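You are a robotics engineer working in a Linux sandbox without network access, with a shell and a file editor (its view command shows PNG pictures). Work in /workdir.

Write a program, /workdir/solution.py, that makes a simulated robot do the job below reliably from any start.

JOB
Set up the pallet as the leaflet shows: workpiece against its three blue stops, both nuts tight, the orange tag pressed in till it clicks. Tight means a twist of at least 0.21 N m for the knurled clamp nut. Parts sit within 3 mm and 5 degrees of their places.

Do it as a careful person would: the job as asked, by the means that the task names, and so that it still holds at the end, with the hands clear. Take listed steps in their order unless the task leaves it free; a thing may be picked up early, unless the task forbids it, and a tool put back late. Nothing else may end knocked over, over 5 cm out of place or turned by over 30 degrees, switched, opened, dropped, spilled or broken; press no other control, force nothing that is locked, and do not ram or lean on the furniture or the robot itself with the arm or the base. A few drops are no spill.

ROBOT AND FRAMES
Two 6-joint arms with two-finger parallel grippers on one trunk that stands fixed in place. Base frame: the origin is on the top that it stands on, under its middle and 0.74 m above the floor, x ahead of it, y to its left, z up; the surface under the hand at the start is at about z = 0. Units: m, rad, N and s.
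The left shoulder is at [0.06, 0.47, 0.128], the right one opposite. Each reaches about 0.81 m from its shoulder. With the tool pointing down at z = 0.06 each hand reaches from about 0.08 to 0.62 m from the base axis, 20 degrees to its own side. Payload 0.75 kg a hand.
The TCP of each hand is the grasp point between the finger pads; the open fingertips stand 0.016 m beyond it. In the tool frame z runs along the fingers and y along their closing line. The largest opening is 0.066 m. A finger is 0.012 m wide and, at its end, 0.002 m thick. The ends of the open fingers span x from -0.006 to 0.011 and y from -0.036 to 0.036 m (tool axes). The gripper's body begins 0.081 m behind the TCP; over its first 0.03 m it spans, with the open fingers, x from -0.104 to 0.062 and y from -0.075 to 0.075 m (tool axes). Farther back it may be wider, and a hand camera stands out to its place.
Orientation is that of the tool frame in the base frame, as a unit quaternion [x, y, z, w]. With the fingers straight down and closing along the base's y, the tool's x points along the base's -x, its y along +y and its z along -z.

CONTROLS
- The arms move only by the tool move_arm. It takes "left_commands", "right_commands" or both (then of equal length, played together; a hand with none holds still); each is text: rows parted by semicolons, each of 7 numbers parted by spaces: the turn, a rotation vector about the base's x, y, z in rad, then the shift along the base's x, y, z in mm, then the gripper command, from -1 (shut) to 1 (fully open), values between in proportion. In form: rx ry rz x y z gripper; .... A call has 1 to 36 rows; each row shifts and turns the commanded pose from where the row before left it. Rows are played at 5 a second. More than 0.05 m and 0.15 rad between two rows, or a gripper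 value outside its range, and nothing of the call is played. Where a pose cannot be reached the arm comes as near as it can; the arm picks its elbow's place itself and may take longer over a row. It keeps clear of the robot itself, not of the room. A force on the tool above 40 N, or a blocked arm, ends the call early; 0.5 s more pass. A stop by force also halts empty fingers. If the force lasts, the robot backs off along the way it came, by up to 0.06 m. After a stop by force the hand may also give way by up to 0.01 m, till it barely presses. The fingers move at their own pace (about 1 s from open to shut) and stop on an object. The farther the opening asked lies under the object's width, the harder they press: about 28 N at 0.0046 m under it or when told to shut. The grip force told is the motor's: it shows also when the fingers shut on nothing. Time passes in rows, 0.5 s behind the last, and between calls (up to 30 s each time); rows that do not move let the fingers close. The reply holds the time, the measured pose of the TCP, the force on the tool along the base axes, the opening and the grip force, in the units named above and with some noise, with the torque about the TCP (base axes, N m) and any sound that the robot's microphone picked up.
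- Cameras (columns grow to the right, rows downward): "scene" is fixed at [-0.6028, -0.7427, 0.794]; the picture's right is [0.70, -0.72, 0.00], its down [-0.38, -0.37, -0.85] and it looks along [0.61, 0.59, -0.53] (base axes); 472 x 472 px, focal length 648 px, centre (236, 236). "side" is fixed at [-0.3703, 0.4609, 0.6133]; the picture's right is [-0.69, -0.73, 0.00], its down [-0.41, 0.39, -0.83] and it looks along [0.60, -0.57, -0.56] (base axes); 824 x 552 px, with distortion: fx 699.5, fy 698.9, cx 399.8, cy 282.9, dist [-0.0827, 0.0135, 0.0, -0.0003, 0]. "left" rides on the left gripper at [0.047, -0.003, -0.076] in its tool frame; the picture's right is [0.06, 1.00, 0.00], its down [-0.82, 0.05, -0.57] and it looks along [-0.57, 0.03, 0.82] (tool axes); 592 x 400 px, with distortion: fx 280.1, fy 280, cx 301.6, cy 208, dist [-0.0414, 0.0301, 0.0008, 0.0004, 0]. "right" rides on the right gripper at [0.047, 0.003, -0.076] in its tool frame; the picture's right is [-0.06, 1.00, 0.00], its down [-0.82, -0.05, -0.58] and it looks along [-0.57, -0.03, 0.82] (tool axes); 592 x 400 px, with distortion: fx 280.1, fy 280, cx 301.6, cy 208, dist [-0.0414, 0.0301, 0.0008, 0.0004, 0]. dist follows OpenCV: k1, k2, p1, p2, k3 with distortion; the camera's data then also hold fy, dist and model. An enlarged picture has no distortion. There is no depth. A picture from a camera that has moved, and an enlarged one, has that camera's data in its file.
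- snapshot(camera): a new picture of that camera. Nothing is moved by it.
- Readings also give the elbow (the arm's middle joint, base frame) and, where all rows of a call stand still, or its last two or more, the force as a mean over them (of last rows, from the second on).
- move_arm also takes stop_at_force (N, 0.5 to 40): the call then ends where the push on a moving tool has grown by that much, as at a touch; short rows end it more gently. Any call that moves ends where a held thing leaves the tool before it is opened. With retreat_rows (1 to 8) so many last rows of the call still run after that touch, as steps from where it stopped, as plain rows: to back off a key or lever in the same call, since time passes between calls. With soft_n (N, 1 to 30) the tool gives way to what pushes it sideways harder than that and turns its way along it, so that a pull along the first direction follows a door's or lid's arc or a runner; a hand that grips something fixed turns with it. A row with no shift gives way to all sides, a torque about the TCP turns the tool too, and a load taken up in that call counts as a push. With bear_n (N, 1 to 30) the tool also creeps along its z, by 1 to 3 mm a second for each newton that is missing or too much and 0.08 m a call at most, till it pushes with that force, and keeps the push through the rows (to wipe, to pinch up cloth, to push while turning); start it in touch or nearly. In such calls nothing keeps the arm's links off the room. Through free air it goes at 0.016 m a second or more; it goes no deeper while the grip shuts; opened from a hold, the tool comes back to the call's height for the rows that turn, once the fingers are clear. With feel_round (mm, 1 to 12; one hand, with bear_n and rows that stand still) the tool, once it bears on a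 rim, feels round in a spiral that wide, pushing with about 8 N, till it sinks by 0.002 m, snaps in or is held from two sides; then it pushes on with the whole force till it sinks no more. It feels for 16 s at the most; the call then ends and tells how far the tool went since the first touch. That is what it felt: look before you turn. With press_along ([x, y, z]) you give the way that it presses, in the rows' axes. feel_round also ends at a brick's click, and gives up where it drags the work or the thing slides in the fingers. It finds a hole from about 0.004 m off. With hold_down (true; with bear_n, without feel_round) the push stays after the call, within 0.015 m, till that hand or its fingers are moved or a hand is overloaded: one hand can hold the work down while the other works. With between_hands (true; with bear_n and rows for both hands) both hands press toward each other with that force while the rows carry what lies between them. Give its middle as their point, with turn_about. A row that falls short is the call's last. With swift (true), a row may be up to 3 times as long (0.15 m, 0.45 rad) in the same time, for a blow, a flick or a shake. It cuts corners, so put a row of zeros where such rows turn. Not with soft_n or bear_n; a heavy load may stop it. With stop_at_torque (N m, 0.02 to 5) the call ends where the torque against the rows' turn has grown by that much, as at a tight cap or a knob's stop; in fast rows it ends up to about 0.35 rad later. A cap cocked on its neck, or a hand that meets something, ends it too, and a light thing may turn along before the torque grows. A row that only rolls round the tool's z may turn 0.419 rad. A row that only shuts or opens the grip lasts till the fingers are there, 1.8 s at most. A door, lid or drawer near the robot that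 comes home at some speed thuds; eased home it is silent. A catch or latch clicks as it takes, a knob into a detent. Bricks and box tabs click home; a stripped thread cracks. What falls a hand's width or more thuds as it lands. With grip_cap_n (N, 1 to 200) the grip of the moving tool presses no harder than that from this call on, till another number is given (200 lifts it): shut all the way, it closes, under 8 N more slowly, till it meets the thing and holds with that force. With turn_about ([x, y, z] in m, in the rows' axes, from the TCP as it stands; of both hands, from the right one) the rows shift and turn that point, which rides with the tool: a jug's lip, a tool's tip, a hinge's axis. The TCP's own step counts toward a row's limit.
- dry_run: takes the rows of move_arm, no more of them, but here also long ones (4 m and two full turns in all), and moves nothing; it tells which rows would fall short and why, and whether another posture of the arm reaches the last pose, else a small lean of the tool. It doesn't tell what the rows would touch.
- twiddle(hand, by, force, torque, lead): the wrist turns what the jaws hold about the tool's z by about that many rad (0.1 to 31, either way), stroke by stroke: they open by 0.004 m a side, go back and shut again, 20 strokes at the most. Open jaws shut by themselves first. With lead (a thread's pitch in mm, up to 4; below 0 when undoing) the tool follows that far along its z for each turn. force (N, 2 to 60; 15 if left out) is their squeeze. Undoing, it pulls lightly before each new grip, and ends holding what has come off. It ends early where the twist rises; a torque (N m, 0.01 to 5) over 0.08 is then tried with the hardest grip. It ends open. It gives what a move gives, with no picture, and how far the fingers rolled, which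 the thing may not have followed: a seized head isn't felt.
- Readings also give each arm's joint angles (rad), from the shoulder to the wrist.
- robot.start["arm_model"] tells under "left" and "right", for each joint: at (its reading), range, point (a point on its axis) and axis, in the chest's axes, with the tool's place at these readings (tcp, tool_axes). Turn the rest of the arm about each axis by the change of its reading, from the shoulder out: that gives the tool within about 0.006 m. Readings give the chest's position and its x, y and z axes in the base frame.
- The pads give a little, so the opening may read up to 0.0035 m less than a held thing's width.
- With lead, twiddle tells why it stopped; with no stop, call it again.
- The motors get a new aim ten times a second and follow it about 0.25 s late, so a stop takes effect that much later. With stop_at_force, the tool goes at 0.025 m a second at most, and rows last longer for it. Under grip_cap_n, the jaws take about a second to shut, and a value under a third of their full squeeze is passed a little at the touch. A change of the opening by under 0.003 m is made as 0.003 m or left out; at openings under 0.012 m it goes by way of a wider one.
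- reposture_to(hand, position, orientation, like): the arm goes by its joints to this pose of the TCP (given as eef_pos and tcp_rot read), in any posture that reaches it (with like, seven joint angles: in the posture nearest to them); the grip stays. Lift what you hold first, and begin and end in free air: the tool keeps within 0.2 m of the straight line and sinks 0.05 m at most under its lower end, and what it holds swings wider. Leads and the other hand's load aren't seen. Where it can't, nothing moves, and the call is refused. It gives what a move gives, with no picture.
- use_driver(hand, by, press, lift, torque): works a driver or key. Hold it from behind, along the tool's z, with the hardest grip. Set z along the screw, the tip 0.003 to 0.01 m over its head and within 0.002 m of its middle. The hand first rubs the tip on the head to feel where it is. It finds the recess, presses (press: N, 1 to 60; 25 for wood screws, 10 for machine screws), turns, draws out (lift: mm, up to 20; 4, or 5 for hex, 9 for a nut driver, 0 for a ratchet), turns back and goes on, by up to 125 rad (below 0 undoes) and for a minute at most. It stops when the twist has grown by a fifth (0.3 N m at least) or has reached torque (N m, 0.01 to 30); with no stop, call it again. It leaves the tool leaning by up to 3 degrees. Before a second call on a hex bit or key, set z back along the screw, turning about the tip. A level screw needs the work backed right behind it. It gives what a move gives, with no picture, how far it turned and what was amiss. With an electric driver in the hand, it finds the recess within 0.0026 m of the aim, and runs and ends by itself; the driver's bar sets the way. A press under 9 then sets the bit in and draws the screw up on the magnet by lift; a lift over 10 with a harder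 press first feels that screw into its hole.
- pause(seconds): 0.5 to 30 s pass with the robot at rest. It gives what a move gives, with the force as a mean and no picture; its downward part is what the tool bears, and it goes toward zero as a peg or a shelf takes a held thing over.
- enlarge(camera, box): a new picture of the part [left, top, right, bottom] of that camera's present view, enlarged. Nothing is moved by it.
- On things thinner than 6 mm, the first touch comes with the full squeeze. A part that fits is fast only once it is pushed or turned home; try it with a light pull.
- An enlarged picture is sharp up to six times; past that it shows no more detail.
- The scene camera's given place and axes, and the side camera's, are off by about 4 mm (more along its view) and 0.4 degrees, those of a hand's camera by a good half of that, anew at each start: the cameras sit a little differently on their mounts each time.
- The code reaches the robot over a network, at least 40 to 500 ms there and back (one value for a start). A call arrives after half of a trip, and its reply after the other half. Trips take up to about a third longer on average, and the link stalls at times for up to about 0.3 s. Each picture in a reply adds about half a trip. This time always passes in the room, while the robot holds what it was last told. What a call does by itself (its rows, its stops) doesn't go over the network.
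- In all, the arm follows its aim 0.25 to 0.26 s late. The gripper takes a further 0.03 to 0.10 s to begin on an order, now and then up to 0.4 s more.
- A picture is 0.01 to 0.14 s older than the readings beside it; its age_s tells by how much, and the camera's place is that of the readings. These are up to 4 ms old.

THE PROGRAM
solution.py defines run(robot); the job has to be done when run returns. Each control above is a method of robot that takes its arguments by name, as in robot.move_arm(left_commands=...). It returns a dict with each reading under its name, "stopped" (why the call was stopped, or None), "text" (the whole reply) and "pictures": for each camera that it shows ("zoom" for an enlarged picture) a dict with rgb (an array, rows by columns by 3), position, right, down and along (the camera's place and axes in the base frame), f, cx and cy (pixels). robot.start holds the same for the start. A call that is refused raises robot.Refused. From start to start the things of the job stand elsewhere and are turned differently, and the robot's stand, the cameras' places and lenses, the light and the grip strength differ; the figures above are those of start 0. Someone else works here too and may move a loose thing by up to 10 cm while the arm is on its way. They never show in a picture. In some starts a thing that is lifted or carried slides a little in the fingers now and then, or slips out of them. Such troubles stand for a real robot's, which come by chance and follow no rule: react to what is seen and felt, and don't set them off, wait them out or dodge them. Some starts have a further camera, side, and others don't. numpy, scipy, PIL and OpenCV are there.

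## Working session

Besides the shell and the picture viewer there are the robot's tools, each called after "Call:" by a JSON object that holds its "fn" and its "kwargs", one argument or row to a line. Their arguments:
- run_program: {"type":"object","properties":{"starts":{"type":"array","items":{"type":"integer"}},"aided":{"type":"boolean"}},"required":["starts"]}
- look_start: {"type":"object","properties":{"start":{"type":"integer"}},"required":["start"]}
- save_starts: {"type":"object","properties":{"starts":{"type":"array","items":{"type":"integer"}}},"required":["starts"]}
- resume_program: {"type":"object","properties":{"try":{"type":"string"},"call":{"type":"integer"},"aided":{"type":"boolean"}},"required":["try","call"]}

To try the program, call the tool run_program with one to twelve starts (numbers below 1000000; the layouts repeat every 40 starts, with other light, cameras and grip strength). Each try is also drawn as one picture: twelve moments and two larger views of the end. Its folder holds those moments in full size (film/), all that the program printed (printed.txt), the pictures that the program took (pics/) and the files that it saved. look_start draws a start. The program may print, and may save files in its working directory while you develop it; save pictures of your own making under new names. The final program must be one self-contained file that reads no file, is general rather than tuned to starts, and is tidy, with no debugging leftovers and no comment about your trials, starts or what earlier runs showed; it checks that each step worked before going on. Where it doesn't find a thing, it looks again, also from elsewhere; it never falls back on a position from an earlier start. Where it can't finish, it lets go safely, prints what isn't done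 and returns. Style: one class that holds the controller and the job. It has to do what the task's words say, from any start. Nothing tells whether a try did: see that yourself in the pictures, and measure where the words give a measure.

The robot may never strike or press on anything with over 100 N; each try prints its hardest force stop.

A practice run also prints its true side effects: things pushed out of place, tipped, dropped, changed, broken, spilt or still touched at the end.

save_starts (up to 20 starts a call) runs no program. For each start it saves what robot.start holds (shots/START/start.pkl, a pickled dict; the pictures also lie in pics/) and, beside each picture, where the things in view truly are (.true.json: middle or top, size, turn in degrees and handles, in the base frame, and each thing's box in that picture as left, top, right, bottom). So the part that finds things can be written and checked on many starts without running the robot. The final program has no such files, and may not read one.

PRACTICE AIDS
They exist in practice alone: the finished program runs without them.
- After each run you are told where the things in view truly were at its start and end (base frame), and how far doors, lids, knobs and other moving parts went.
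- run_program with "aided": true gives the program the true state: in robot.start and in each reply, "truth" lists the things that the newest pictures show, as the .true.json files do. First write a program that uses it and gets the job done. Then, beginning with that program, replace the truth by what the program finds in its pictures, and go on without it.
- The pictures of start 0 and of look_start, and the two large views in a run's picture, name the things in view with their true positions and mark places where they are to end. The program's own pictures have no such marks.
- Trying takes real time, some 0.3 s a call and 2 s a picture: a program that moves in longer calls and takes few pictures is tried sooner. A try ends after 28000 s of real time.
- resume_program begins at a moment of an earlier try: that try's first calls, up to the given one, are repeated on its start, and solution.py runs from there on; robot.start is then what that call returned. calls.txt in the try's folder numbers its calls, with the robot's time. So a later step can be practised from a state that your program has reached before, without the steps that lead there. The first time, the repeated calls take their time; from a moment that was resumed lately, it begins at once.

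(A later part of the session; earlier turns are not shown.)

```bash
cd /workdir && cat src/m8_job.py
```

```text
# ---------------------------------------------------------------- the controller and the job

PARKED = np.array([0.4, 0.03, 1.25, 0, 1.85, 0])
ZONES = {"left": ((10, 320), (50, 300)), "right": ((10, 320), (-360, -140))}
MIDDLE = ((80, 250), (-130, 50))
MEETING_ROOM = (160, -140, 110), (300, 140, 250)
HANDOVER_COST, DETOUR_COST = 3.0, 14.0
THREAD_LEAD = 1.5 / (2 * np.pi)  # for each radian
AMPLE_TWIST, LEAST_TWIST = 0.34, 0.28  # N m as read, with up to 0.05 of the wrist's friction
TRIES_PER_STEP = 14


class PalletJob:
    """Drives both arms and sets up the pallet."""

    def __init__(self, robot):
        self.robot, self.dice, self.clicked = robot, np.random.default_rng(0), False
        self.arms = [Record(name=name, plain=linkage(mirror), links=linkage(mirror), held=None,
                            grip=FULL_GAP, way=np.zeros(6), bias=np.zeros(3), sightings=[],
                            tints=[], barred=[], home=forward(linkage(mirror), PARKED))
                     for name, mirror in (("left", -1), ("right", 1))]
        self.read(robot.start)
        for arm in self.arms:
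            picture = robot.start["pictures"][arm.name]
            arm.lens = pose((inverse(arm.reading) @ camera_of(picture))[:3, :3],
                            LENS_PLACE * [1, arm.plain.mirror, 1])
            arm.focal, arm.centre = picture["f"], np.array([picture["cx"], picture["cy"]])
            arm.command = tool_pose(arm.reading[:3, 3] + 8 * Z, 0)
        self.body, self.models = robot_body(), part_shapes()
        # Till the easel is found, the arms stay clear of the whole back of the bench.
        self.leaflet = Record(model=leaflet_shape(720), pose=along(X, 310))
        self.pallet, self.pallet_model, self.trays = None, pallet_shape(), []
        self.parts, self.clutter, self.last_seen, self.unsearched = [], [], {}, []
        self.steps = [Record(**vars(step), part=None, done=False, tries=0) for step in STEPS]

    # ------------------------------------------------------------ what is where

    def read(self, reply):
        self.reply = reply
        self.clicked |= any(word in str(reply.get("heard")) for word in ("snap", "click"))
        for arm in self.arms:
            turned_as = forward(arm.plain, np.delete(reply[arm.name + "_joint angles"], 2))
            self.note(arm, pose(turned_as[:3, :3],
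                                np.array(reply[arm.name + "_eef_pos"]) * 1000 + arm.bias))
            arm.gap = reply[arm.name + "_finger_gap"] * 1000

    @staticmethod
    def note(arm, reading):
        arm.reading, arm.joints = reading, joints_for(arm.plain, reading)
        arm.tool = forward(arm.links, arm.joints)
        if arm.held:
            arm.held.pose = arm.tool @ arm.hold

    def other(self, arm):
        return self.arms[arm is self.arms[0]]

    def tall_things(self):
        return [self.body[0], self.leaflet]

    def boards(self):
        return self.trays + [self.pallet] * bool(self.pallet)

    def things(self, *but):
        things = self.body + [self.leaflet] + self.boards() + self.parts + self.clutter
        return [thing for thing in things if all(thing is not left_out for left_out in but)]

    def surroundings(self, arm, *but):
        other = self.other(arm)
        return self.things(*but) + [Record(model=hand_shape(round(other.gap)), pose=other.tool)]

    def loose_parts(self):
        return [part for part in self.parts if all(part is not step.part for step in self.steps)]

    def missing(self):
        """The names of the parts that are nowhere known, each as often as it lacks."""
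        names = [step.name for step in self.steps]
        for part in self.parts:
            names.remove(part.model.name)
        return names

    def lose(self, part):
        """Notes that the part is no longer where it was thought to be."""
        self.parts = [known for known in self.parts if known is not part]
        self.last_seen[part.model.name] = heart(part)
        self.unsearched.append(part)
        LOG('lost', part.model.name, heart(part))
        for arm in self.arms:
            arm.held = None if arm.held is part else arm.held
        for step in self.steps:
            if step.part is part:
                step.part, step.done, step.tries = None, False, step.tries + 1

    def move_pallet(self, frame):
        for part in [step.part for step in self.steps if step.part] + [self.pallet]:
            part.pose = frame @ inverse(self.pallet.pose) @ part.pose

    def free_room(self, arm, tools, hand, things, enough):
        """For each tool pose, how far the hand stays from the things; below 0 if out of reach."""
        room = np.minimum(lowest(hand, tools), enough)
        room[self.ease(arm, tools) < 0] = -1
        fair = room > 0
        room[fair] = np.minimum(room[fair], clearance(hand, tools[fair], things, enough))
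        return room

    def ease(self, arm, tools):
        return leeway(arm.links, joints_for(arm.links, tools), self.tall_things())

    # ------------------------------------------------------------ moving

    def send(self, arm, commands, most_turn=0.149, **options):
        """Plays one row for each commanded pose."""
        for first in range(0, len(commands), 36):
            rows = []
            for command in commands[first:first + 36]:
                step = step_between(arm.command, command)
                step /= max(1, norm(step[:3]) / most_turn, norm(step[3:]) / 49)
                arm.command = nudged(arm.command, step)
                rows.append(" ".join(f"{value:.6f}" for value in (*step, arm.grip / 33 - 1)))
            self.read(self.robot.move_arm(**{arm.name + "_commands": ";".join(rows)}, **options))
            barred = "out of reach" in self.reply["text"]
            arm.barred += [arm.tool] * barred
            if barred or self.reply["stopped"]:
                arm.command = aim_for(arm.plain, arm.joints)
                raise Mishap(f"{arm.name} arm: {self.reply['stopped'] or 'out of reach'}")

    def play(self, arm, path, pace=1.0, trust=1.0, **options):
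        """Takes the arm along a path of joint angles, allowing for its sag and friction. In free
        air, where it ends tells how far off its command is."""
        steps = step_between(forward(arm.plain, path[:-1]), forward(arm.plain, path[1:]))
        marks = np.r_[0, np.cumsum(np.maximum(norm(steps[:, :3], axis=1) / 0.13,
                                              norm(steps[:, 3:], axis=1) / 42))] / pace
        shares = [1.0] if marks[-1] < 0.25 else [0.5] + [1] * int(marks[-1]) + [0.5, 0.15]
        commands, turned_at = [], arm.joints
        for mark_now in np.cumsum(shares) / np.sum(shares) * marks[-1]:
            joints = np.array([np.interp(mark_now, marks, column) for column in path.T])
            moved = abs(joints - turned_at) > 0.0012
            arm.way = np.where(moved, np.sign(joints - turned_at), arm.way)
            turned_at = np.where(moved, joints, turned_at)
            commands.append(aim_for(arm.plain, joints, arm.way))
        self.send(arm, commands + commands[-1:] * (2 if pace < 1 else 1), **options)
        error = step_between(arm.command, aim_for(arm.plain, arm.joints, arm.way))
        if trust and (norm(error[:3]) > 0.25 or norm(error[3:]) > 35):
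            raise Mishap(f"the {arm.name} arm fell short")
        arm.command = nudged(arm.command, error * trust)

    def glide(self, arm, goal, pace=0.5, trust=0.8, **options):
        """A short straight move."""
        self.play(arm, joints_for(arm.links, straight(arm.tool, goal, 6)), pace, trust, **options)

    def settle(self, arm, goal, slack=0.6):
        """Shifts the tool to the goal's position, without turning it."""
        for attempt in range(6):
            miss = goal[:3, 3] - arm.tool[:3, 3]
            if norm(miss * [1, 1, 0.4]) < slack + attempt / 20:
                break
            self.glide(arm, shift(miss) @ arm.tool, trust=0.6)
            if norm(np.multiply(self.reply[arm.name + "_ft_force"], (1, 1, 0.8))) > 13:
                raise Mishap(f"something is in the way of the {arm.name} hand")

    def bear(self, arm, touch, force):
        """Goes on to where it expects a touch, and pushes there with just this force."""
        joints = joints_for(arm.links, touch)
        pushing = joints + lead_for(arm.links, joints, force)
        self.play(arm, np.array([arm.joints, joints, pushing]), pace=0.12, trust=0)

    def roll(self, arm, angle, pace=0.41, **options):
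        """Turns the tool about its own axis by the wrist's last joint alone."""
        angles = np.linspace(0, angle, 2 + int(abs(angle) / pace))
        commands = arm.command @ about(Z, np.r_[angles[1:], angle, angle])
        self.send(arm, list(commands), 0.418, **options)

    def set_grip(self, arm, gap):
        arm.grip = gap
        self.send(arm, [arm.command])

    def route(self, arm, goal):
        """A path of joint angles to the goal that keeps clear of all things, or None."""
        hand, things = hand_shape(round(max(arm.gap, arm.grip))), self.surroundings(arm, arm.held)
        low = 110 if arm.held and clearance(arm.held.model, arm.held.pose, things)[0] < 1 else 0
        for attempt, height in enumerate([low, 110, 150, 200] + [low, 110, 150] * 20):
            first, last = (raised(end, max(height - end[2, 3], 0)) for end in (arm.tool, goal))
            start, end = joints_for(arm.links, np.array([first, last]))
            drawn_in = self.dice.uniform(0, 0.7) * (attempt % 2)
            detour = self.dice.normal((0, -drawn_in, drawn_in - 0.25, 0, 0.1, 0), 0.15)
            timing = shares = np.linspace(0, 1, 30)[:, None]
            bulge = np.sin(np.pi * shares) * (attempt > 3)
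            if attempt >= 30:
                timing = np.clip(2 * shares - self.dice.integers(2, size=6), 0, 1)
            path = np.vstack([joints_for(arm.links, straight(arm.tool, first, 5)),
                              start + (end - start) * timing + detour * bulge,
                              joints_for(arm.links, straight(last, goal, 5))])
            ease, tools = leeway(arm.links, path, self.tall_things()), forward(arm.links, path)
            if ease.min() > min(ease[0], ease[-1], 0) - 0.01:
                floor = 0 if self.parts else 90
                room = np.minimum(clearance(hand, tools, things), lowest(hand, tools) - floor)
                if arm.held:
                    room = np.minimum(room, clearance(arm.held.model, tools @ arm.hold, things))
                near_ends = np.minimum(*(norm((tools - tools[k])[:, :3, 3], axis=1) / 5 + room[k]
                                         for k in (0, -1)))
                if room[-1] > -1 and np.all(room > np.minimum(near_ends, 18 - attempt / 7) - 3):
                    return path
        return None

    def travel(self, arm, goal):
        path = self.route(arm, goal)
        if path is None:
            raise Mishap(f"no clear way for the {arm.name} arm")
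        self.play(arm, path)

    def park(self, arm):
        if norm(step_between(arm.tool, arm.home) * np.repeat([100, 1], 3)) > 30:
            self.travel(arm, arm.home)

    # ------------------------------------------------------------ looking

    def look(self, arm, points=None):
        """A view from the hand's camera, enlarged round the points if any are given."""
        if points is None:
            picture = self.robot.snapshot(camera=arm.name)["pictures"][arm.name]
        else:
            pixels, depth = project(self.outlook(arm, arm.tool), points)
            size = np.array([592, 400])
            half = size / 2 * np.clip(max(*np.ptp(pixels, axis=0) / size * 1.3, 45 / depth.mean()),
                                      0.2, 1)
            middle = np.clip((pixels.min(axis=0) + pixels.max(axis=0)) / 2, half, size - half)
            picture = self.robot.enlarge(camera=arm.name, box=[
                int(edge) for edge in np.r_[middle - half, middle + half]])["pictures"]["zoom"]
        view = view_of(picture, arm.tints, points is not None)
        reading = view.pose @ inverse(arm.lens)
        arm.bias = arm.bias + (reading - arm.reading)[:3, 3] / 3
        self.note(arm, reading)
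        view.arm, view.joints, view.pose = arm, arm.joints, self.outlook(arm, arm.tool).pose
        view.labels[covered(view, arm.tool, hand_shape(round(arm.gap)).pieces[:4], 0.012)] = HIDDEN
        return view

    @staticmethod
    def outlook(arm, tool):
        """What the hand's camera would have before it with the tool at this pose."""
        return Record(pose=tool @ arm.links.mount @ arm.lens, focal=arm.focal, centre=arm.centre)

    def viewpoints(self, arm, targets, count, distance):
        """Tool poses from which the targets are seen well and from many sides, in a short round."""
        yaw, slant, far = self.dice.uniform((-np.pi, 15 * DEG, 0.85), (np.pi, 45 * DEG, 1.2),
                                            (700, 3)).T
        sight = np.c_[np.sin(slant) * np.cos(yaw), np.sin(slant) * np.sin(yaw), -np.cos(slant)]
        eyes = targets[self.dice.integers(len(targets), size=700)] - sight * far[:, None] * distance
        tools = tool_pose(eyes, yaw, 18 * DEG - slant) @ shift(-arm.lens[:3, 3])
        tools = tools[lowest(hand_shape(FULL_GAP), tools) > (80 if self.parts else 115)]
        tools = tools[(self.ease(arm, tools) > 0.1) & (tools[:, 0, 3] > -100)]
        tools = tools[self.free_room(arm, tools, hand_shape(FULL_GAP), self.things(), 35.0) > 30]
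        cameras = self.outlook(arm, tools).pose
        local = carry(inverse(cameras), targets)
        across, down = np.moveaxis(local[..., :2] / np.maximum(local[..., 2:], 1), -1, 0)
        above_fingers = down < np.where(abs(across) < 0.2, 0.2, -0.26)
        in_view = (abs(across) < 0.95) & (down > -0.66) & above_fingers
        worth = in_view * np.minimum(1, distance * 1.1 / norm(local, axis=-1)) ** 2
        rays, wanted, chosen = unit(targets - cameras[:, None, :3, 3]), worth.copy(), []
        for _ in range(min(count, len(tools))):
            best = np.argmax(wanted.sum(axis=1))
            alike = np.exp(-(angle_between(rays, rays[best]) / 0.6) ** 2)
            wanted *= 1 - worth[best] * (0.4 + 0.6 * alike)
            wanted[best] = 0
            chosen.append(tools[best])
        return sorted(chosen, key=lambda tool: -np.copysign(1, arm.joints[5])
                      * joints_for(arm.links, tool)[5])

    def tour(self, arm, targets, count, distance=240):
        """Views of the targets from many sides."""
        self.park(self.other(arm))
        views, arm.grip = [], FULL_GAP
        for tool in self.viewpoints(arm, targets, count, distance):
            path = self.route(arm, tool)
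            if path is not None:
                self.play(arm, path)
                views.append(self.look(arm))
        return views

    def refit(self, arm, part, spread, view=None):
        """Corrects the part's pose by a close look, and tells whether it fits the picture.
        Bare metal shows less of its outline than the rest."""
        view = view or self.look(arm, carry(part.pose, part.model.points))
        expected, scale = part.pose, view.focal / project(view, heart(part))[1]
        for firmness, reaches in ((spread + stiffness([1e-3] * 3 + [99] * 3), (3.5, 2.5, 1.5, 1)),
                                  (spread, (0.9, 0.7, 0.5, 0.5))):
            fit([view], [part], [(part, expected, firmness)], self.surroundings(arm, part),
                [max(2, round(reach * scale)) for reach in reaches])
        part.agreement = agreement(part, [view], [view.labels])
        LOG('refit', part.model.name, round(part.support, 2), round(part.agreement, 2), round(part.shown / scale),
            step_between(expected, part.pose) * [57, 57, 57, 1, 1, 1])
        least = 0.35 if part.model.colour == METAL else 0.45
        fits = part.support > max(least, 0.1 - part.agreement)
        part.pose = part.pose if fits else expected
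        return fits

    def pallet_as_seen(self, arm):
        """The pallet's pose as this arm's camera has it from here."""
        view, seen = self.look(arm), Record(model=self.pallet.model, pose=self.pallet.pose)
        fit([view], [seen], [(seen, seen.pose, stiffness([0.01] * 3 + [3] * 3))],
            self.things(self.pallet), (8, 4, 2, 2))
        LOG('pallet', round(seen.support, 2), round(seen.shown), step_between(self.pallet.pose, seen.pose) * [57, 57, 57, 1, 1, 1])
        if seen.support < 0.55:
            seen = pallet_in(view, self.pallet_model) or seen
        if seen.support < 0.45 or not resembles(self.pallet.pose, seen.pose, 45 * DEG):
            raise Mishap("the pallet is not where it was")
        if norm((seen.pose - self.pallet.pose)[:2, 3]) > 2:
            self.move_pallet(levelled(seen.pose, PALLET_TOP))
        return seen.pose

    # ------------------------------------------------------------ finding

    def sight_pallet(self, view, seen):
        """Notes where the camera truly was, from the pose at which it has seen the pallet."""
        true = Record(**{**vars(view), "pose": self.pallet.pose @ inverse(seen) @ view.pose})
        firmness = fit([true], [self.pallet], [(true, true.pose, stiffness([0.05] * 3 + [20] * 3))],
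                       reaches=(2,))
        doubt = 3 * np.linalg.inv(firmness) + np.diag(np.repeat([0.0005, 0.3], 3) ** 2)
        view.arm.sightings.append((view.joints, true.pose,
                                   np.linalg.cholesky(np.linalg.inv(doubt)).T))

    def find_pallet(self, views):
        """Finds the pallet where most views agree that it is, and learns how the arms are off."""
        found = [(view, seen.pose) for view in views
                 if (seen := pallet_in(view, self.pallet_model))]
        frames = np.array([frame for _, frame in found])
        for view, frame in sorted(found, key=lambda pair: -resembles(pair[1], frames).sum()):
            self.pallet = self.pallet or Record(model=self.pallet_model,
                                                pose=levelled(frame, PALLET_TOP))
            if resembles(self.pallet.pose, frame):
                self.sight_pallet(view, frame)
        if min(len(arm.sightings) for arm in self.arms) < 3:
            raise Mishap("the pallet was not seen well enough")
        self.pallet.pose = calibrate(self.arms) @ self.pallet.pose
        for arm in self.arms:
            self.note(arm, arm.reading)
        for view in views:
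            view.pose = self.outlook(view.arm, forward(view.arm.links, view.joints)).pose

    def survey(self):
        """Looks over the bench with both hands, and finds all that is on it."""
        views, self.pallet, self.trays = [], None, []
        for arm in self.arms:
            arm.sightings = []
            views += self.tour(arm, patch(MIDDLE), 5) + self.tour(arm, patch(ZONES[arm.name]), 7)
        self.park(self.arms[1])
        self.find_pallet(views)
        scene = view_of(self.robot.snapshot(camera="scene")["pictures"]["scene"], [])
        self.leaflet = find_leaflet(views + [scene]) or self.leaflet
        trays = [find_tray(model, side, views) for model, side in zip(tray_shapes(), (1, -1))]
        self.trays = [tray for tray in trays if tray]
        self.add_parts(views)

    def add_parts(self, views):
        """Adds the missing parts that the views show, the clearest ones first."""
        top = PALLET_TOP + STUD_TOP if self.parts else 50
        for support in (0.6, 0.4):
            models = [self.models[name] for name in self.missing()]
            for part in find_parts(models, views, self.things(), top, support):
                part.pose, part.sure = rested(part, self.boards()), part.pose[2, 2] > 0.99
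                self.parts.append(part)
                LOG('found', part.model.name, heart(part), part.pose[:3, 2], round(part.support, 2), round(part.agreement, 2))

    def search(self, centre, reach, doubted=None):
        """Looks over a square of the bench and brings the list of parts up to date. Parts that
        are fitted are doubted only if nothing is missing that might cover them."""
        targets = patch(np.clip([centre[:2] - reach, centre[:2] + reach], *BENCH).T)
        views, count = [], 4 + reach // 40
        for arm in sorted(self.arms, key=lambda arm: arm.plain.mirror * centre[1]):
            near = targets[targets[:, 1] * arm.plain.mirror < 60]
            if len(near) > 8 and (len(views) < 3 or reach > 150):
                views += self.tour(arm, near, count, 190 if reach < 50 else 240)
        if not views:
            raise Mishap("no place to look from")
        for part in self.loose_parts() if doubted or self.missing() else self.parts:
            others = self.things(part)
            showing = [views[k] for k in views_on(heart(part), views, others)]
            labels = [view.labels for view in showing]
            amiss = len(showing) > 1 and agreement(part, showing, labels) < -0.2
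            if part is doubted or amiss and not traced(part, views, others):
                self.lose(part)
        self.add_parts(views)
        unfound = doubted and doubted.model.name in self.missing()
        if unfound and traced(doubted, views, self.things()):
            LOG('traced', doubted.model.name, heart(doubted), doubted.support)
            self.parts.append(doubted)
            self.unsearched = [part for part in self.unsearched if part is not doubted]
        for name in sorted({"workpiece", "washer"}.intersection(self.missing())):
            fallen = find_fallen(self.models[name], self.pallet, views, self.things())
            self.parts += [fallen] * bool(fallen)
        self.unsearched = [part for part in self.unsearched if part.model.name in self.missing()]

    def look_closely(self, centre, doubted):
        """Finds out from several sides how a part lies."""
        self.search(centre, 15, doubted)
        for part in self.loose_parts():
            part.sure |= norm(heart(part) - centre) < 40

    def find(self, name):
        """The loose parts of this name. If none is known, it looks for them, ever more widely.
        What was lost lately is sought first, as it may lie in the way."""
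        while self.unsearched:
            lost = self.unsearched.pop()
            self.search(heart(lost), 110, lost)
        for reach in (0, 220, 450):
            if reach:
                self.search(self.last_seen.get(name, BENCH.mean(axis=0)), reach)
            parts = [part for part in self.loose_parts() if part.model.name == name]
            if parts:
                return parts
        self.clutter = []
        self.next_step().tries += 3
        raise Mishap(f"no {name} is to be seen")
```

```bash
cd /workdir && cat src/m4_sight.py; ls runs/050_start125/pics/*.png | sed 's/.*\///' | sort -n | tr '\n' ' ' | cut -c1-6000
```

```text
# ---------------------------------------------------------------- seeing

TABLE_TINT = np.array([76.0, 100.0, 90.0])
HUES = {TABLE: (178, 230, 0.11), GREEN: (195, 250, 0.46), BLUE: (100, 165, 0.25),
        RED: (338, 380, 0.22), CREAM: (260, 320, 0.065), ORANGE: (302, 338, 0.36),
        BROWN: (255, 302, 0.27)}  # from and to in degrees, and the least saturation


def evidence_table():
    """How much a pixel of each colour (columns) speaks for a surface of each colour (rows)."""
    table = np.full((14, 14), -0.5)
    table[:, [TABLE, CREAM, BARE]] = -1
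    np.fill_diagonal(table, 1)
    table[:, HIDDEN] = table[[OTHER, CHROME]] = 0
    table[[BLACK, METAL, DIM, DIM], [DIM, DIM, BLACK, METAL]] = 0.5, 0.4, 1, -0.3
    table[[METAL, METAL, ORANGE, GREEN], [CREAM, BARE, RED, BLACK]] = -0.7, 0, 0, -0.2
    return table


EVIDENCE = evidence_table()


def table_colour(rgb):
    """The colour that the bench has in this picture, or None if little of it shows. The darkest
    things in view, the robot's own grey parts, tell roughly what counts as green."""
    pixels = cv2.blur(rgb, (5, 5))[::3, ::3].reshape(-1, 3).astype(float)
    grey = pixels[np.argsort(pixels.sum(axis=1))[:len(pixels) // 4]].mean(axis=0) + 4
    red, green, blue = (pixels / grey * grey[1]).T
    bench = (green > 1.1 * red) & (green < 1.6 * red) & (green > 45) & (green > 0.92 * blue)
    return np.median(pixels[bench], axis=0) if bench.mean() > 0.02 else None


def colour_labels(rgb):
    level = np.log(np.maximum(rgb, 0) + 12)
    warm, cool, light = level[..., 0] - level[..., 1], level[..., 2] - level[..., 1], level.max(2)
    hue, saturation = (np.degrees(np.arctan2(cool, warm)) - 30) % 360 + 30, np.hypot(warm, cool)
    labels = np.where(light < 4.45, DIM, METAL).astype(np.uint8)
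    for colour, (start, end, least) in HUES.items():
        labels[(hue >= start) & (hue < end) & (saturation > least)] = colour
    labels[(light < 4.05) & (saturation < 0.2) & ((labels != TABLE) | (light < 3.8))] = BLACK
    return labels


def camera_of(picture):
    axes = Rotation.from_matrix(np.array([picture[k] for k in ("right", "down", "along")]).T)
    return pose(axes.as_matrix(), np.array(picture["position"]) * 1000)


def view_of(picture, tints, enlarged=False):
    """The picture without distortion and colour cast, with its camera and colour labels. The
    tints that the bench has had in this camera are kept up to date, and tell the cast."""
    bench = None if enlarged else table_colour(picture["rgb"])
    tints += [] if bench is None else [bench / bench[1] / TABLE_TINT * TABLE_TINT[1]]
    cast = np.median(tints, axis=0) if tints else 1.0
    rgb, centre = picture["rgb"].astype(np.float32), np.array([picture["cx"], picture["cy"]]) - 0.5
    if any(picture.get("dist", ())):
        lens, plain = (np.array([[picture["f"], 0, centre[0]], [0, fy, centre[1]], [0, 0, 1]])
                       for fy in (picture["fy"], picture["f"]))
        maps = cv2.initUndistortRectifyMap(lens, np.array(picture["dist"], float), None, plain,
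                                           rgb.shape[1::-1], cv2.CV_32FC1)
        rgb = cv2.remap(rgb, *maps, cv2.INTER_CUBIC, borderMode=cv2.BORDER_REPLICATE)
    rgb = cv2.GaussianBlur(rgb / np.float32(cast), (0, 0), 0.7)
    bench = table_colour(rgb)
    rgb *= 1.0 if bench is None else np.clip(TABLE_TINT[1] / bench[1], 0.8, 1.4)
    return Record(pose=camera_of(picture), rgb=rgb, labels=colour_labels(rgb), focal=picture["f"],
                  centre=centre)


def project(view, points):
    """Pixels and depths of points."""
    local = (points - view.pose[:3, 3]) @ view.pose[:3, :3]
    depth = np.maximum(local[..., 2], 1.0)
    return local[..., :2] / depth[..., None] * view.focal + view.centre, depth


def rays_through(view, pixels):
    """The step along each pixel's ray that takes it one unit of depth from the camera."""
    return np.c_[(pixels - view.centre) / view.focal, np.ones(len(pixels))] @ view.pose[:3, :3].T


def framed(view, pixels, border=0):
    height, width = view.labels.shape
    return ((pixels[..., 0] >= border) & (pixels[..., 0] < width - 1 - border)
            & (pixels[..., 1] >= border) & (pixels[..., 1] < height - 1 - border))


def labels_at(view, labels, points):
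    pixels, _ = project(view, points)
    inside = framed(view, pixels)
    index = (pixels * inside[..., None] + 0.5).astype(int)
    return np.where(inside, labels[index[..., 1], index[..., 0]], HIDDEN)


def covered(view, frame, pieces, margin):
    """The pixels that the pieces cover, and those within a margin, given as an angle."""
    mask = np.zeros(view.labels.shape, np.uint8)
    for item in pieces:
        pixels, depth = project(view, carry(frame, item.rough))
        if depth.max() > 1:
            hull = cv2.convexHull(np.clip(pixels, -2e4, 2e4).round().astype(np.int32))
            cv2.fillConvexPoly(mask, hull, 1)
            cv2.polylines(mask, [hull], True, 1, round(2 * margin * view.focal))
    return mask > 0


def hidden(eye, points, things):
    result, rays = np.zeros(len(points), bool), unit(points - eye)
    for thing in things:
        toward = carry(thing.pose, thing.model.centre) - eye
        if np.any(toward @ toward - (rays @ toward) ** 2 < thing.model.radius ** 2):
            back = inverse(thing.pose)
            result |= shadowed(thing.model.pieces, carry(back, eye), carry(back, points))
    return result


def match(model, frames, views, labels):
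    """For each pose, how many square mm of colour agree with the pictures, less those that
    don't, and how many are in sight at all."""
    points, spots = carry(frames, model.spots.points), model.spots
    score, seen = np.zeros((2, len(frames)))
    for view, picture in zip(views, labels):
        toward = np.einsum("kij,ki->kj", frames[:, :3, :3], view.pose[:3, 3] - frames[:, :3, 3])
        areas = spots.shown[np.argmax(toward @ SIGHT_LINES.T, axis=1)]
        areas = areas * np.where(spots.colours == model.colour, 1.0, 0.4)
        found = labels_at(view, picture, points)
        score += np.sum(areas * EVIDENCE[spots.colours, found], axis=1)
        seen += np.sum(areas * (found != HIDDEN), axis=1)
    return score, seen


def agreement(thing, views, labels):
    """From -1 to 1, how well the thing's colours agree with the pictures."""
    (score,), (seen,) = match(thing.model, thing.pose[None], views, labels)
    return score / (seen + 40)


def climb(score, guesses, spread, rounds, crowd):
    """The poses near the guesses that score best, by ever finer random tries."""
    dice, best = np.random.default_rng(0), np.reshape(guesses, (-1, 4, 4))
    for level in range(rounds):
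        parents = best[np.arange(max(crowd, 12 * len(best))) % len(best)]
        tries = np.concatenate([best, nudged(parents, dice.normal(size=(len(parents), 6))
                                             * spread * 0.68 ** level)])
        best = tries[np.argsort(-score(tries))[:max(12, crowd // 50)]]
    return best


def seek(model, guesses, spread, views, labels, rounds=7, crowd=160):
    """The pose near one of the guesses whose colours match best."""
    return climb(lambda tries: match(model, tries, views, labels)[0], guesses, spread, rounds,
                 crowd)[0]


def seek_rim(model, guesses, spread, views):
    """The same for a part that its colour doesn't set off: the edges of its top face have to run
    along edges in the pictures. Directions are complex numbers, squared to drop their sign."""
    top = np.nonzero(abs(model.edges.points[:, 2] - model.pieces[0].corners[:, 2].max()) < 0.1)[0]
    top = top[np.linspace(0, len(top) - 1, 48).astype(int)]
    ends = np.array([model.edges.points[top], model.edges.points[top] + model.edges.tangents[top]])
    fields = []
    for view in views:
        down, right = np.gradient(np.log(view.rgb.mean(axis=2).clip(0) + 30))
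        runs = (down - 1j * right) ** 2 * (view.labels != HIDDEN)
        fields.append(gaussian_filter(runs / (abs(runs) + 0.025 ** 2), 1.5))

    def score(tries):
        starts, stops, total = carry(tries, ends[0]), carry(tries, ends[1]), 0
        for view, field in zip(views, fields):
            pixels = project(view, starts)[0]
            runs = ((project(view, stops)[0] - pixels) @ [1, 1j] + 1e-6) ** 2
            inside = framed(view, pixels)
            columns, rows = np.moveaxis((pixels * inside[..., None] + 0.5).astype(int), -1, 0)
            total = total + np.sum((field[rows, columns] * abs(runs) / runs).real * inside, axis=1)
        return total
    return climb(score, guesses, spread, 9, 16000)[0]


def outline(view, thing, others):
    """The points of the thing's outline that the camera can see."""
    edges, eye = thing.model.edges, view.pose[:3, 3]
    toward = carry(inverse(thing.pose), eye) - edges.points
    index = np.nonzero((np.sum(edges.first * toward, axis=1) > 0)
                       != (np.sum(edges.second * toward, axis=1) > 0))[0]
    points = carry(thing.pose, edges.points[index])
    pixels, depth = project(view, points)
    keep = framed(view, pixels, 4) & ((edges.colours[index] != CREASE) | (view.focal > 3 * depth))
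    keep &= labels_at(view, view.labels, points) != HIDDEN
    keep[keep] = ~hidden(eye, points[keep], others)
    index, points, axes = index[keep], points[keep], thing.pose[:3, :3]
    tangents, rays = edges.tangents[index] @ axes.T, unit(points - eye)
    across = np.cross(tangents, rays)
    across *= np.sign(np.sum(across * (edges.outward[index] @ axes.T), axis=1))[:, None]
    pixels, depth = project(view, points)
    flat = across @ view.pose[:3, :2]
    return Record(points=points, pixels=pixels, normals=unit(flat), colours=edges.colours[index],
                  slopes=across * (view.focal / depth / (norm(flat, axis=1) + 1e-9))[:, None],
                  weights=edges.weights[index] * norm(across, axis=1) * view.focal / depth)


def edge_offsets(view, line, reach):
    """How far out along its normal each outline point finds an edge, and how sure that is."""
    steps = np.arange(-2 * reach - 5, 2 * reach + 6) / 2
    where = (line.pixels[:, None] + line.normals[:, None] * steps[:, None]).astype(np.float32)
    profile = cv2.remap(view.rgb, where, None, cv2.INTER_LINEAR, borderMode=cv2.BORDER_REPLICATE)
    labels = cv2.remap(view.labels, where, None, cv2.INTER_NEAREST, borderValue=HIDDEN)
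    alike = np.maximum(EVIDENCE[line.colours[:, None], labels], 0)
    contrast = norm(profile[:, 3:] - profile[:, :-3], axis=2)
    contrast = (contrast[:, 2:-2][:, 1:] + contrast[:, 2:-2][:, :-1]) / 2
    before, peak, after = contrast[:, :-2], contrast[:, 1:-1], contrast[:, 2:]
    merit = (np.sqrt(peak) * (peak >= np.maximum(before, after)) * (0.4 + alike[:, 1:-9])
             * (1.6 - alike[:, 9:-1]) * np.exp(-(steps[5:-5] / reach) ** 2))
    best = np.arange(len(merit)), merit.argmax(axis=1)
    before, peak, after = before[best], peak[best], after[best]
    fine = np.clip((after - before) / (4 * peak - 2 * before - 2 * after + 1e-6), -0.5, 0.5)
    return steps[5:-5][best[1]] + fine / 2, np.clip((peak - 5) / 20, 0, 1) * (merit[best] > 0)


def stiffness(spread, frame=np.eye(4)):
    """The information matrix for a pose known to the given spreads about and along its axes."""
    axes = np.kron(np.eye(2), frame[:3, :3])
    return axes @ np.diag(1 / np.asarray(spread, float) ** 2) @ axes.T


def fit(views, things, loose, others=(), reaches=(6, 4, 2, 2)):
    """Moves the loose cameras and things, each given with the pose expected and how firmly,
    till the outlines of the things lie on edges. Each thing is told its support: the share of
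    its outline that found an edge. Returns the information matrix of the result."""
    slots = {id(item): slice(6 * k, 6 * k + 6) for k, (item, _, _) in enumerate(loose)}
    screens = list(things) + list(others)
    for reach in reaches:
        rows, offsets, weights, owners = [], [], [], []
        for view in views:
            for number, thing in enumerate(things):
                line = outline(view, thing, screens)
                if len(line.points):
                    offset, sure = edge_offsets(view, line, reach)
                    row = np.zeros((len(offset), 6 * len(loose)))
                    for item, sign in ((thing, 1), (view, -1)):
                        if id(item) in slots:
                            lever = line.points - item.pose[:3, 3]
                            row[:, slots[id(item)]] = sign * np.c_[np.cross(lever, line.slopes),
                                                                   line.slopes]
                    rows.append(row)
                    offsets.append(offset)
                    weights.append(np.c_[line.weights, sure])
                    owners.append(np.full(len(offset), number))
        firm, pull = np.zeros((6 * len(loose),) * 2), np.zeros(6 * len(loose))
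        for item, expected, matrix in loose:
            firm[slots[id(item)], slots[id(item)]] = matrix
            pull[slots[id(item)]] = matrix @ step_between(item.pose, expected)
        for thing in things:
            thing.support = thing.shown = 0.0
        if not rows:
            return firm
        rows, offsets, weights, owners = map(np.concatenate, (rows, offsets, weights, owners))
        step = np.zeros(len(pull))
        for scale in (reach / 2, reach / 3, reach / 4):
            trust = weights.prod(axis=1) / (1 + ((offsets - rows @ step) / scale) ** 2) ** 2
            information = firm + (rows.T * trust) @ rows
            step = np.linalg.solve(information, pull + rows.T @ (trust * offsets))
        for item, _, _ in loose:
            item.pose = nudged(item.pose, step[slots[id(item)]])
    good = weights[:, 0] * (weights[:, 1] > 0.2) * (abs(offsets - rows @ step) < reach / 2)
    for number, thing in enumerate(things):
        thing.shown = weights[owners == number, 0].sum()
        thing.support = good[owners == number].sum() / (thing.shown + 1e-6)
    return information


def pallet_in(view, model):
    """The pallet, found anywhere in the view by the pattern of its brass plugs, or None."""
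    _, _, boxes, pixels = cv2.connectedComponentsWithStats(np.uint8(view.labels == BROWN))
    rays = rays_through(view, pixels)
    depth = (PALLET_TOP - view.pose[2, 3]) / np.minimum(rays[:, 2], -0.01)
    size = boxes[:, 2:4].max(axis=1) * depth / view.focal
    keep = (size > 5) & (size < 16) & (boxes[:, 4] > 0.5 * boxes[:, 2] * boxes[:, 3])
    pixels, spots = pixels[keep], (view.pose[:3, 3] + rays * depth[:, None])[keep] @ [1, 1j, 0]
    plugs = model.plugs @ [1, 1j, 0]
    if len(spots) < 6:
        return None
    i, j, a, b = grid(*[np.arange(n) for n in (len(spots), len(spots), len(plugs), len(plugs))]).T
    span = abs(plugs[b] - plugs[a])
    scale = (spots[j] - spots[i]) / (plugs[b] - plugs[a] + 1e-6)
    fair = np.nonzero((i < j) & (abs(abs(scale) - 1) < 0.15) & (span > 55) & (span < 130))[0][:6000]
    laid = spots[i[fair], None] + scale[fair, None] * (plugs - plugs[a[fair], None])
    misses = abs(laid[:, None] - spots[:, None])
    lens = np.array([[view.focal, 0, view.centre[0]], [0, view.focal, view.centre[1]], [0, 0, 1]])
    for miss in misses[np.argsort(np.minimum(misses.min(axis=2), 10).sum(axis=1))[:40:8]]:
        near = miss.min(axis=1) < 7
        chosen = model.plugs[miss.argmin(axis=1)[near]]
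        if len(np.unique(chosen, axis=0)) >= 6:
            solved, rotation, position = cv2.solvePnP(chosen, pixels[near], lens, None,
                                                      flags=cv2.SOLVEPNP_IPPE)
            if not solved or not np.isfinite(rotation).all():
                continue
            found = Record(model=model,
                           pose=view.pose @ shift(position[:, 0]) @ turn(rotation[:, 0]))
            if found.pose[2, 2] > np.cos(15 * DEG) and abs(found.pose[2, 3] - PALLET_TOP) < 40:
                fit([view], [found], [(found, found.pose, stiffness([0.05] * 3 + [20] * 3))])
                if found.support > 0.72 and found.shown > 600:
                    return found
    return None
000_left.png 000_right.png 000_scene.png 000_side.png 004_left.png 006_left.png 009_left.png 011_left.png 014_left.png 016_left.png 018_left.png 021_left.png 024_left.png 026_left.png 029_left.png 031_left.png 036_right.png 038_right.png 041_right.png 043_right.png 046_right.png 048_right.png 051_right.png 053_right.png 056_right.png 058_right.png 061_right.png 063_right.png 066_scene.png 070_zoom.png 072_zoom.png 082_zoom.png 085_zoom.png 086_left.png 088_left.png 090_left.png 095_zoom.png 098_left.png 099_zoom.png 103_zoom.png 105_zoom.png 109_zoom.png 112_zoom.png 113_left.png 115_left.png 117_left.png 129_zoom.png 132_left.png 133_zoom.png 136_left.png 138_left.png 140_left.png 143_left.png 146_zoom.png 148_zoom.png 154_zoom.png 156_zoom.png 160_zoom.png 162_zoom.png 171_zoom.png 173_zoom.png 174_right.png 176_right.png 179_right.png 186_zoom.png 189_right.png 190_zoom.png 195_zoom.png 197_zoom.png 201_zoom.png 204_zoom.png 205_left.png 207_left.png 209_left.png 219_zoom.png 223_left.png 224_zoom.png 227_zoom.png 229_zoom.png 237_zoom.png 239_zoom.png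 240_left.png 242_left.png 244_left.png 254_zoom.png 257_left.png 258_zoom.png 262_zoom.png 264_zoom.png 270_zoom.png 272_zoom.png 273_left.png 275_left.png 277_left.png 282_zoom.png 285_left.png 286_zoom.png 290_zoom.png 292_zoom.png 299_zoom.png 301_zoom.png 302_right.png 304_right.png 309_right.png 318_zoom.png 321_right.png 322_zoom.png 326_left.png 328_left.png 330_left.png 332_left.png 337_zoom.png 339_zoom.png 350_right.png 353_right.png 355_right.png 357_right.png 360_zoom.png 362_zoom.png 366_zoom.png 369_zoom.png 372_zoom.png 374_zoom.png 380_zoom.png 382_zoom.png 383_left.png 385_left.png 387_left.png 396_zoom.png 399_left.png 400_zoom.png 403_zoom.png 405_zoom.png 410_zoom.png 412_zoom.png 413_left.png 415_left.png 419_left.png 427_zoom.png 431_left.png 432_zoom.png 435_left.png 437_left.png 439_left.png 441_left.png 444_zoom.png 446_zoom.png 456_zoom.png 458_zoom.png 461_zoom.png 463_zoom.png 471_zoom.png 473_zoom.png 474_right.png 476_right.png 481_right.png 487_zoom.png 490_right.png 491_zoom.png 493_right.png 495_right.png 497_right.png 499_right.png 501_right.png 504_zoom.png 507_zoom.png 513_zoom.png 515_zoom.png 516_right.png 518_right.png 520_right.png 531_right.png 532_zoom.png 535_zoom.png 538_zoom.png 544_zoom.png 546_zoom.png 547_right.png 549_right.png 551_right.png 557_zoom.png 560_right.png 561_zoom.png 564_zoom.png 566_zoom.png 571_zoom.png 574_zoom.png 575_right.png 577_right.png 579_right.png 588_zoom.png 591_right.png 592_zoom.png 595_zoom.png 597_zoom.png 601_zoom.png 603_zoom.png 604_right.png 606_right.png 608_right.png 614_zoom.png 617_right.png 618_zoom.png 621_left.png 623_left.png 625_left.png 627_left.png 629_left.png 631_left.png 633_left.png 635_left.png 637_left.png 640_left.png 642_left.png 644_left.png 646_left.png 648_left.png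 650_left.png 652_left.png 654_left.png 656_left.png 658_left.png 660_left.png 662_left.png 664_left.png 667_left.png 669_left.png 671_left.png 673_left.png 675_left.png 677_left.png 679_left.png 681_left.png 683_left.png 685_left.png 687_left.png 689_left.png 691_left.png 693_left.png 696_left.png 698_left.png 700_left.png 702_left.png 704_left.png 706_left.png 708_left.png 710_left.png 712_left.png 714_left.png 716_left.png 718_left.png 720_left.png 722_left.png 724_left.png 727_left.png 729_left.png 731_left.png 736_zoom.png 741_left.png 743_left.png 745_left.png 747_left.png 749_left.png 751_left.png 753_left.png 756_left.png 758_left.png 760_left.png 762_left.png 764_left.png 766_left.png 768_left.png 770_left.png 772_left.png 774_left.png 776_left.png 778_left.png 780_left.png 783_zoom.png 789_left.png 791_left.png 793_left.png 795_left.png 797_left.png 799_left.png 801_left.png 803_left.png 805_left.png 807_left.png 809_left.png 811_left.png 813_left.png 815_left.png 817_left.png 819_left.png 822_left.png 824_left.png 826_left.png 828_left.png 830_left.png 832_left.png 834_left.png 836_left.png 838_left.png 841_right.png 843_right.png 845_right.png 847_right.png 849_right.png 851_right.png 853_right.png 855_right.png 857_right.png 861_left.png 863_left.png 865_left.png 867_left.png 869_left.png 871_left.png 873_left.png 875_left.png 877_left.png 879_left.png 881_left.png 883_left.png 885_left.png 887_left.png 889_left.png 892_right.png 894_right.png 896_right.png 898_right.png 901_right.png 903_right.png 905_right.png 907_right.png 909_right.png 911_right.png 913_right.png 915_right.png 917_right.png 919_right.png 921_right.png 925_left.png 927_left.png 929_left.png 932_left.png 934_left.png 936_left.png 938_left.png 940_left.png 942_left.png 945_right.png 947_right.png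 949_right.png 951_right.png 953_right.png 955_right.png 957_right.png 959_right.png 961_right.png 964_left.png 966_left.png 968_left.png 970_left.png 972_left.png 974_left.png 977_left.png 979_left.png 981_left.png 983_left.png 985_left.png 987_left.png 989_left.png 991_left.png 993_left.png 995_left.png 997_left.png 999_left.png 1001_left.png 1003_left.png 1005_left.png 1007_left.png 1009_left.png 1011_left.png 1013_left.png 1015_left.png 1017_left.png 1019_left.png 1022_left.png 1024_left.png 1026_left.png 1028_left.png 1030_left.png 1032_left.png 1034_left.png 1036_left.png 1038_left.png 1040_left.png 1043_zoom.png 1048_left.png 1050_left.png 1052_left.png 1054_left.png 1056_left.png 1058_left.png 1060_left.png 1062_left.png 1064_left.png 1067_left.png 1069_left.png 1071_left.png 1073_left.png 1075_left.png 1077_left.png 1079_left.png 1081_left.png 1083_left.png 1085_left.png 1087_left.png 1090_zoom.png 1095_left.png 1097_left.png 1099_left.png 1101_left.png 1103_left.png 1105_left.png 1107_left.png 1109_left.png 1111_left.png 1114_left.png 1116_left.png 1118_left.png 1120_left.png 1122_left.png 1124_left.png 1127_right.png 1129_right.png 1131_right.png 1133_right.png 1135_right.png 1137_right.png 1139_right.png 1141_right.png 1143_right.png 1146_left.png 1148_left.png 1150_left.png 1152_left.png
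```

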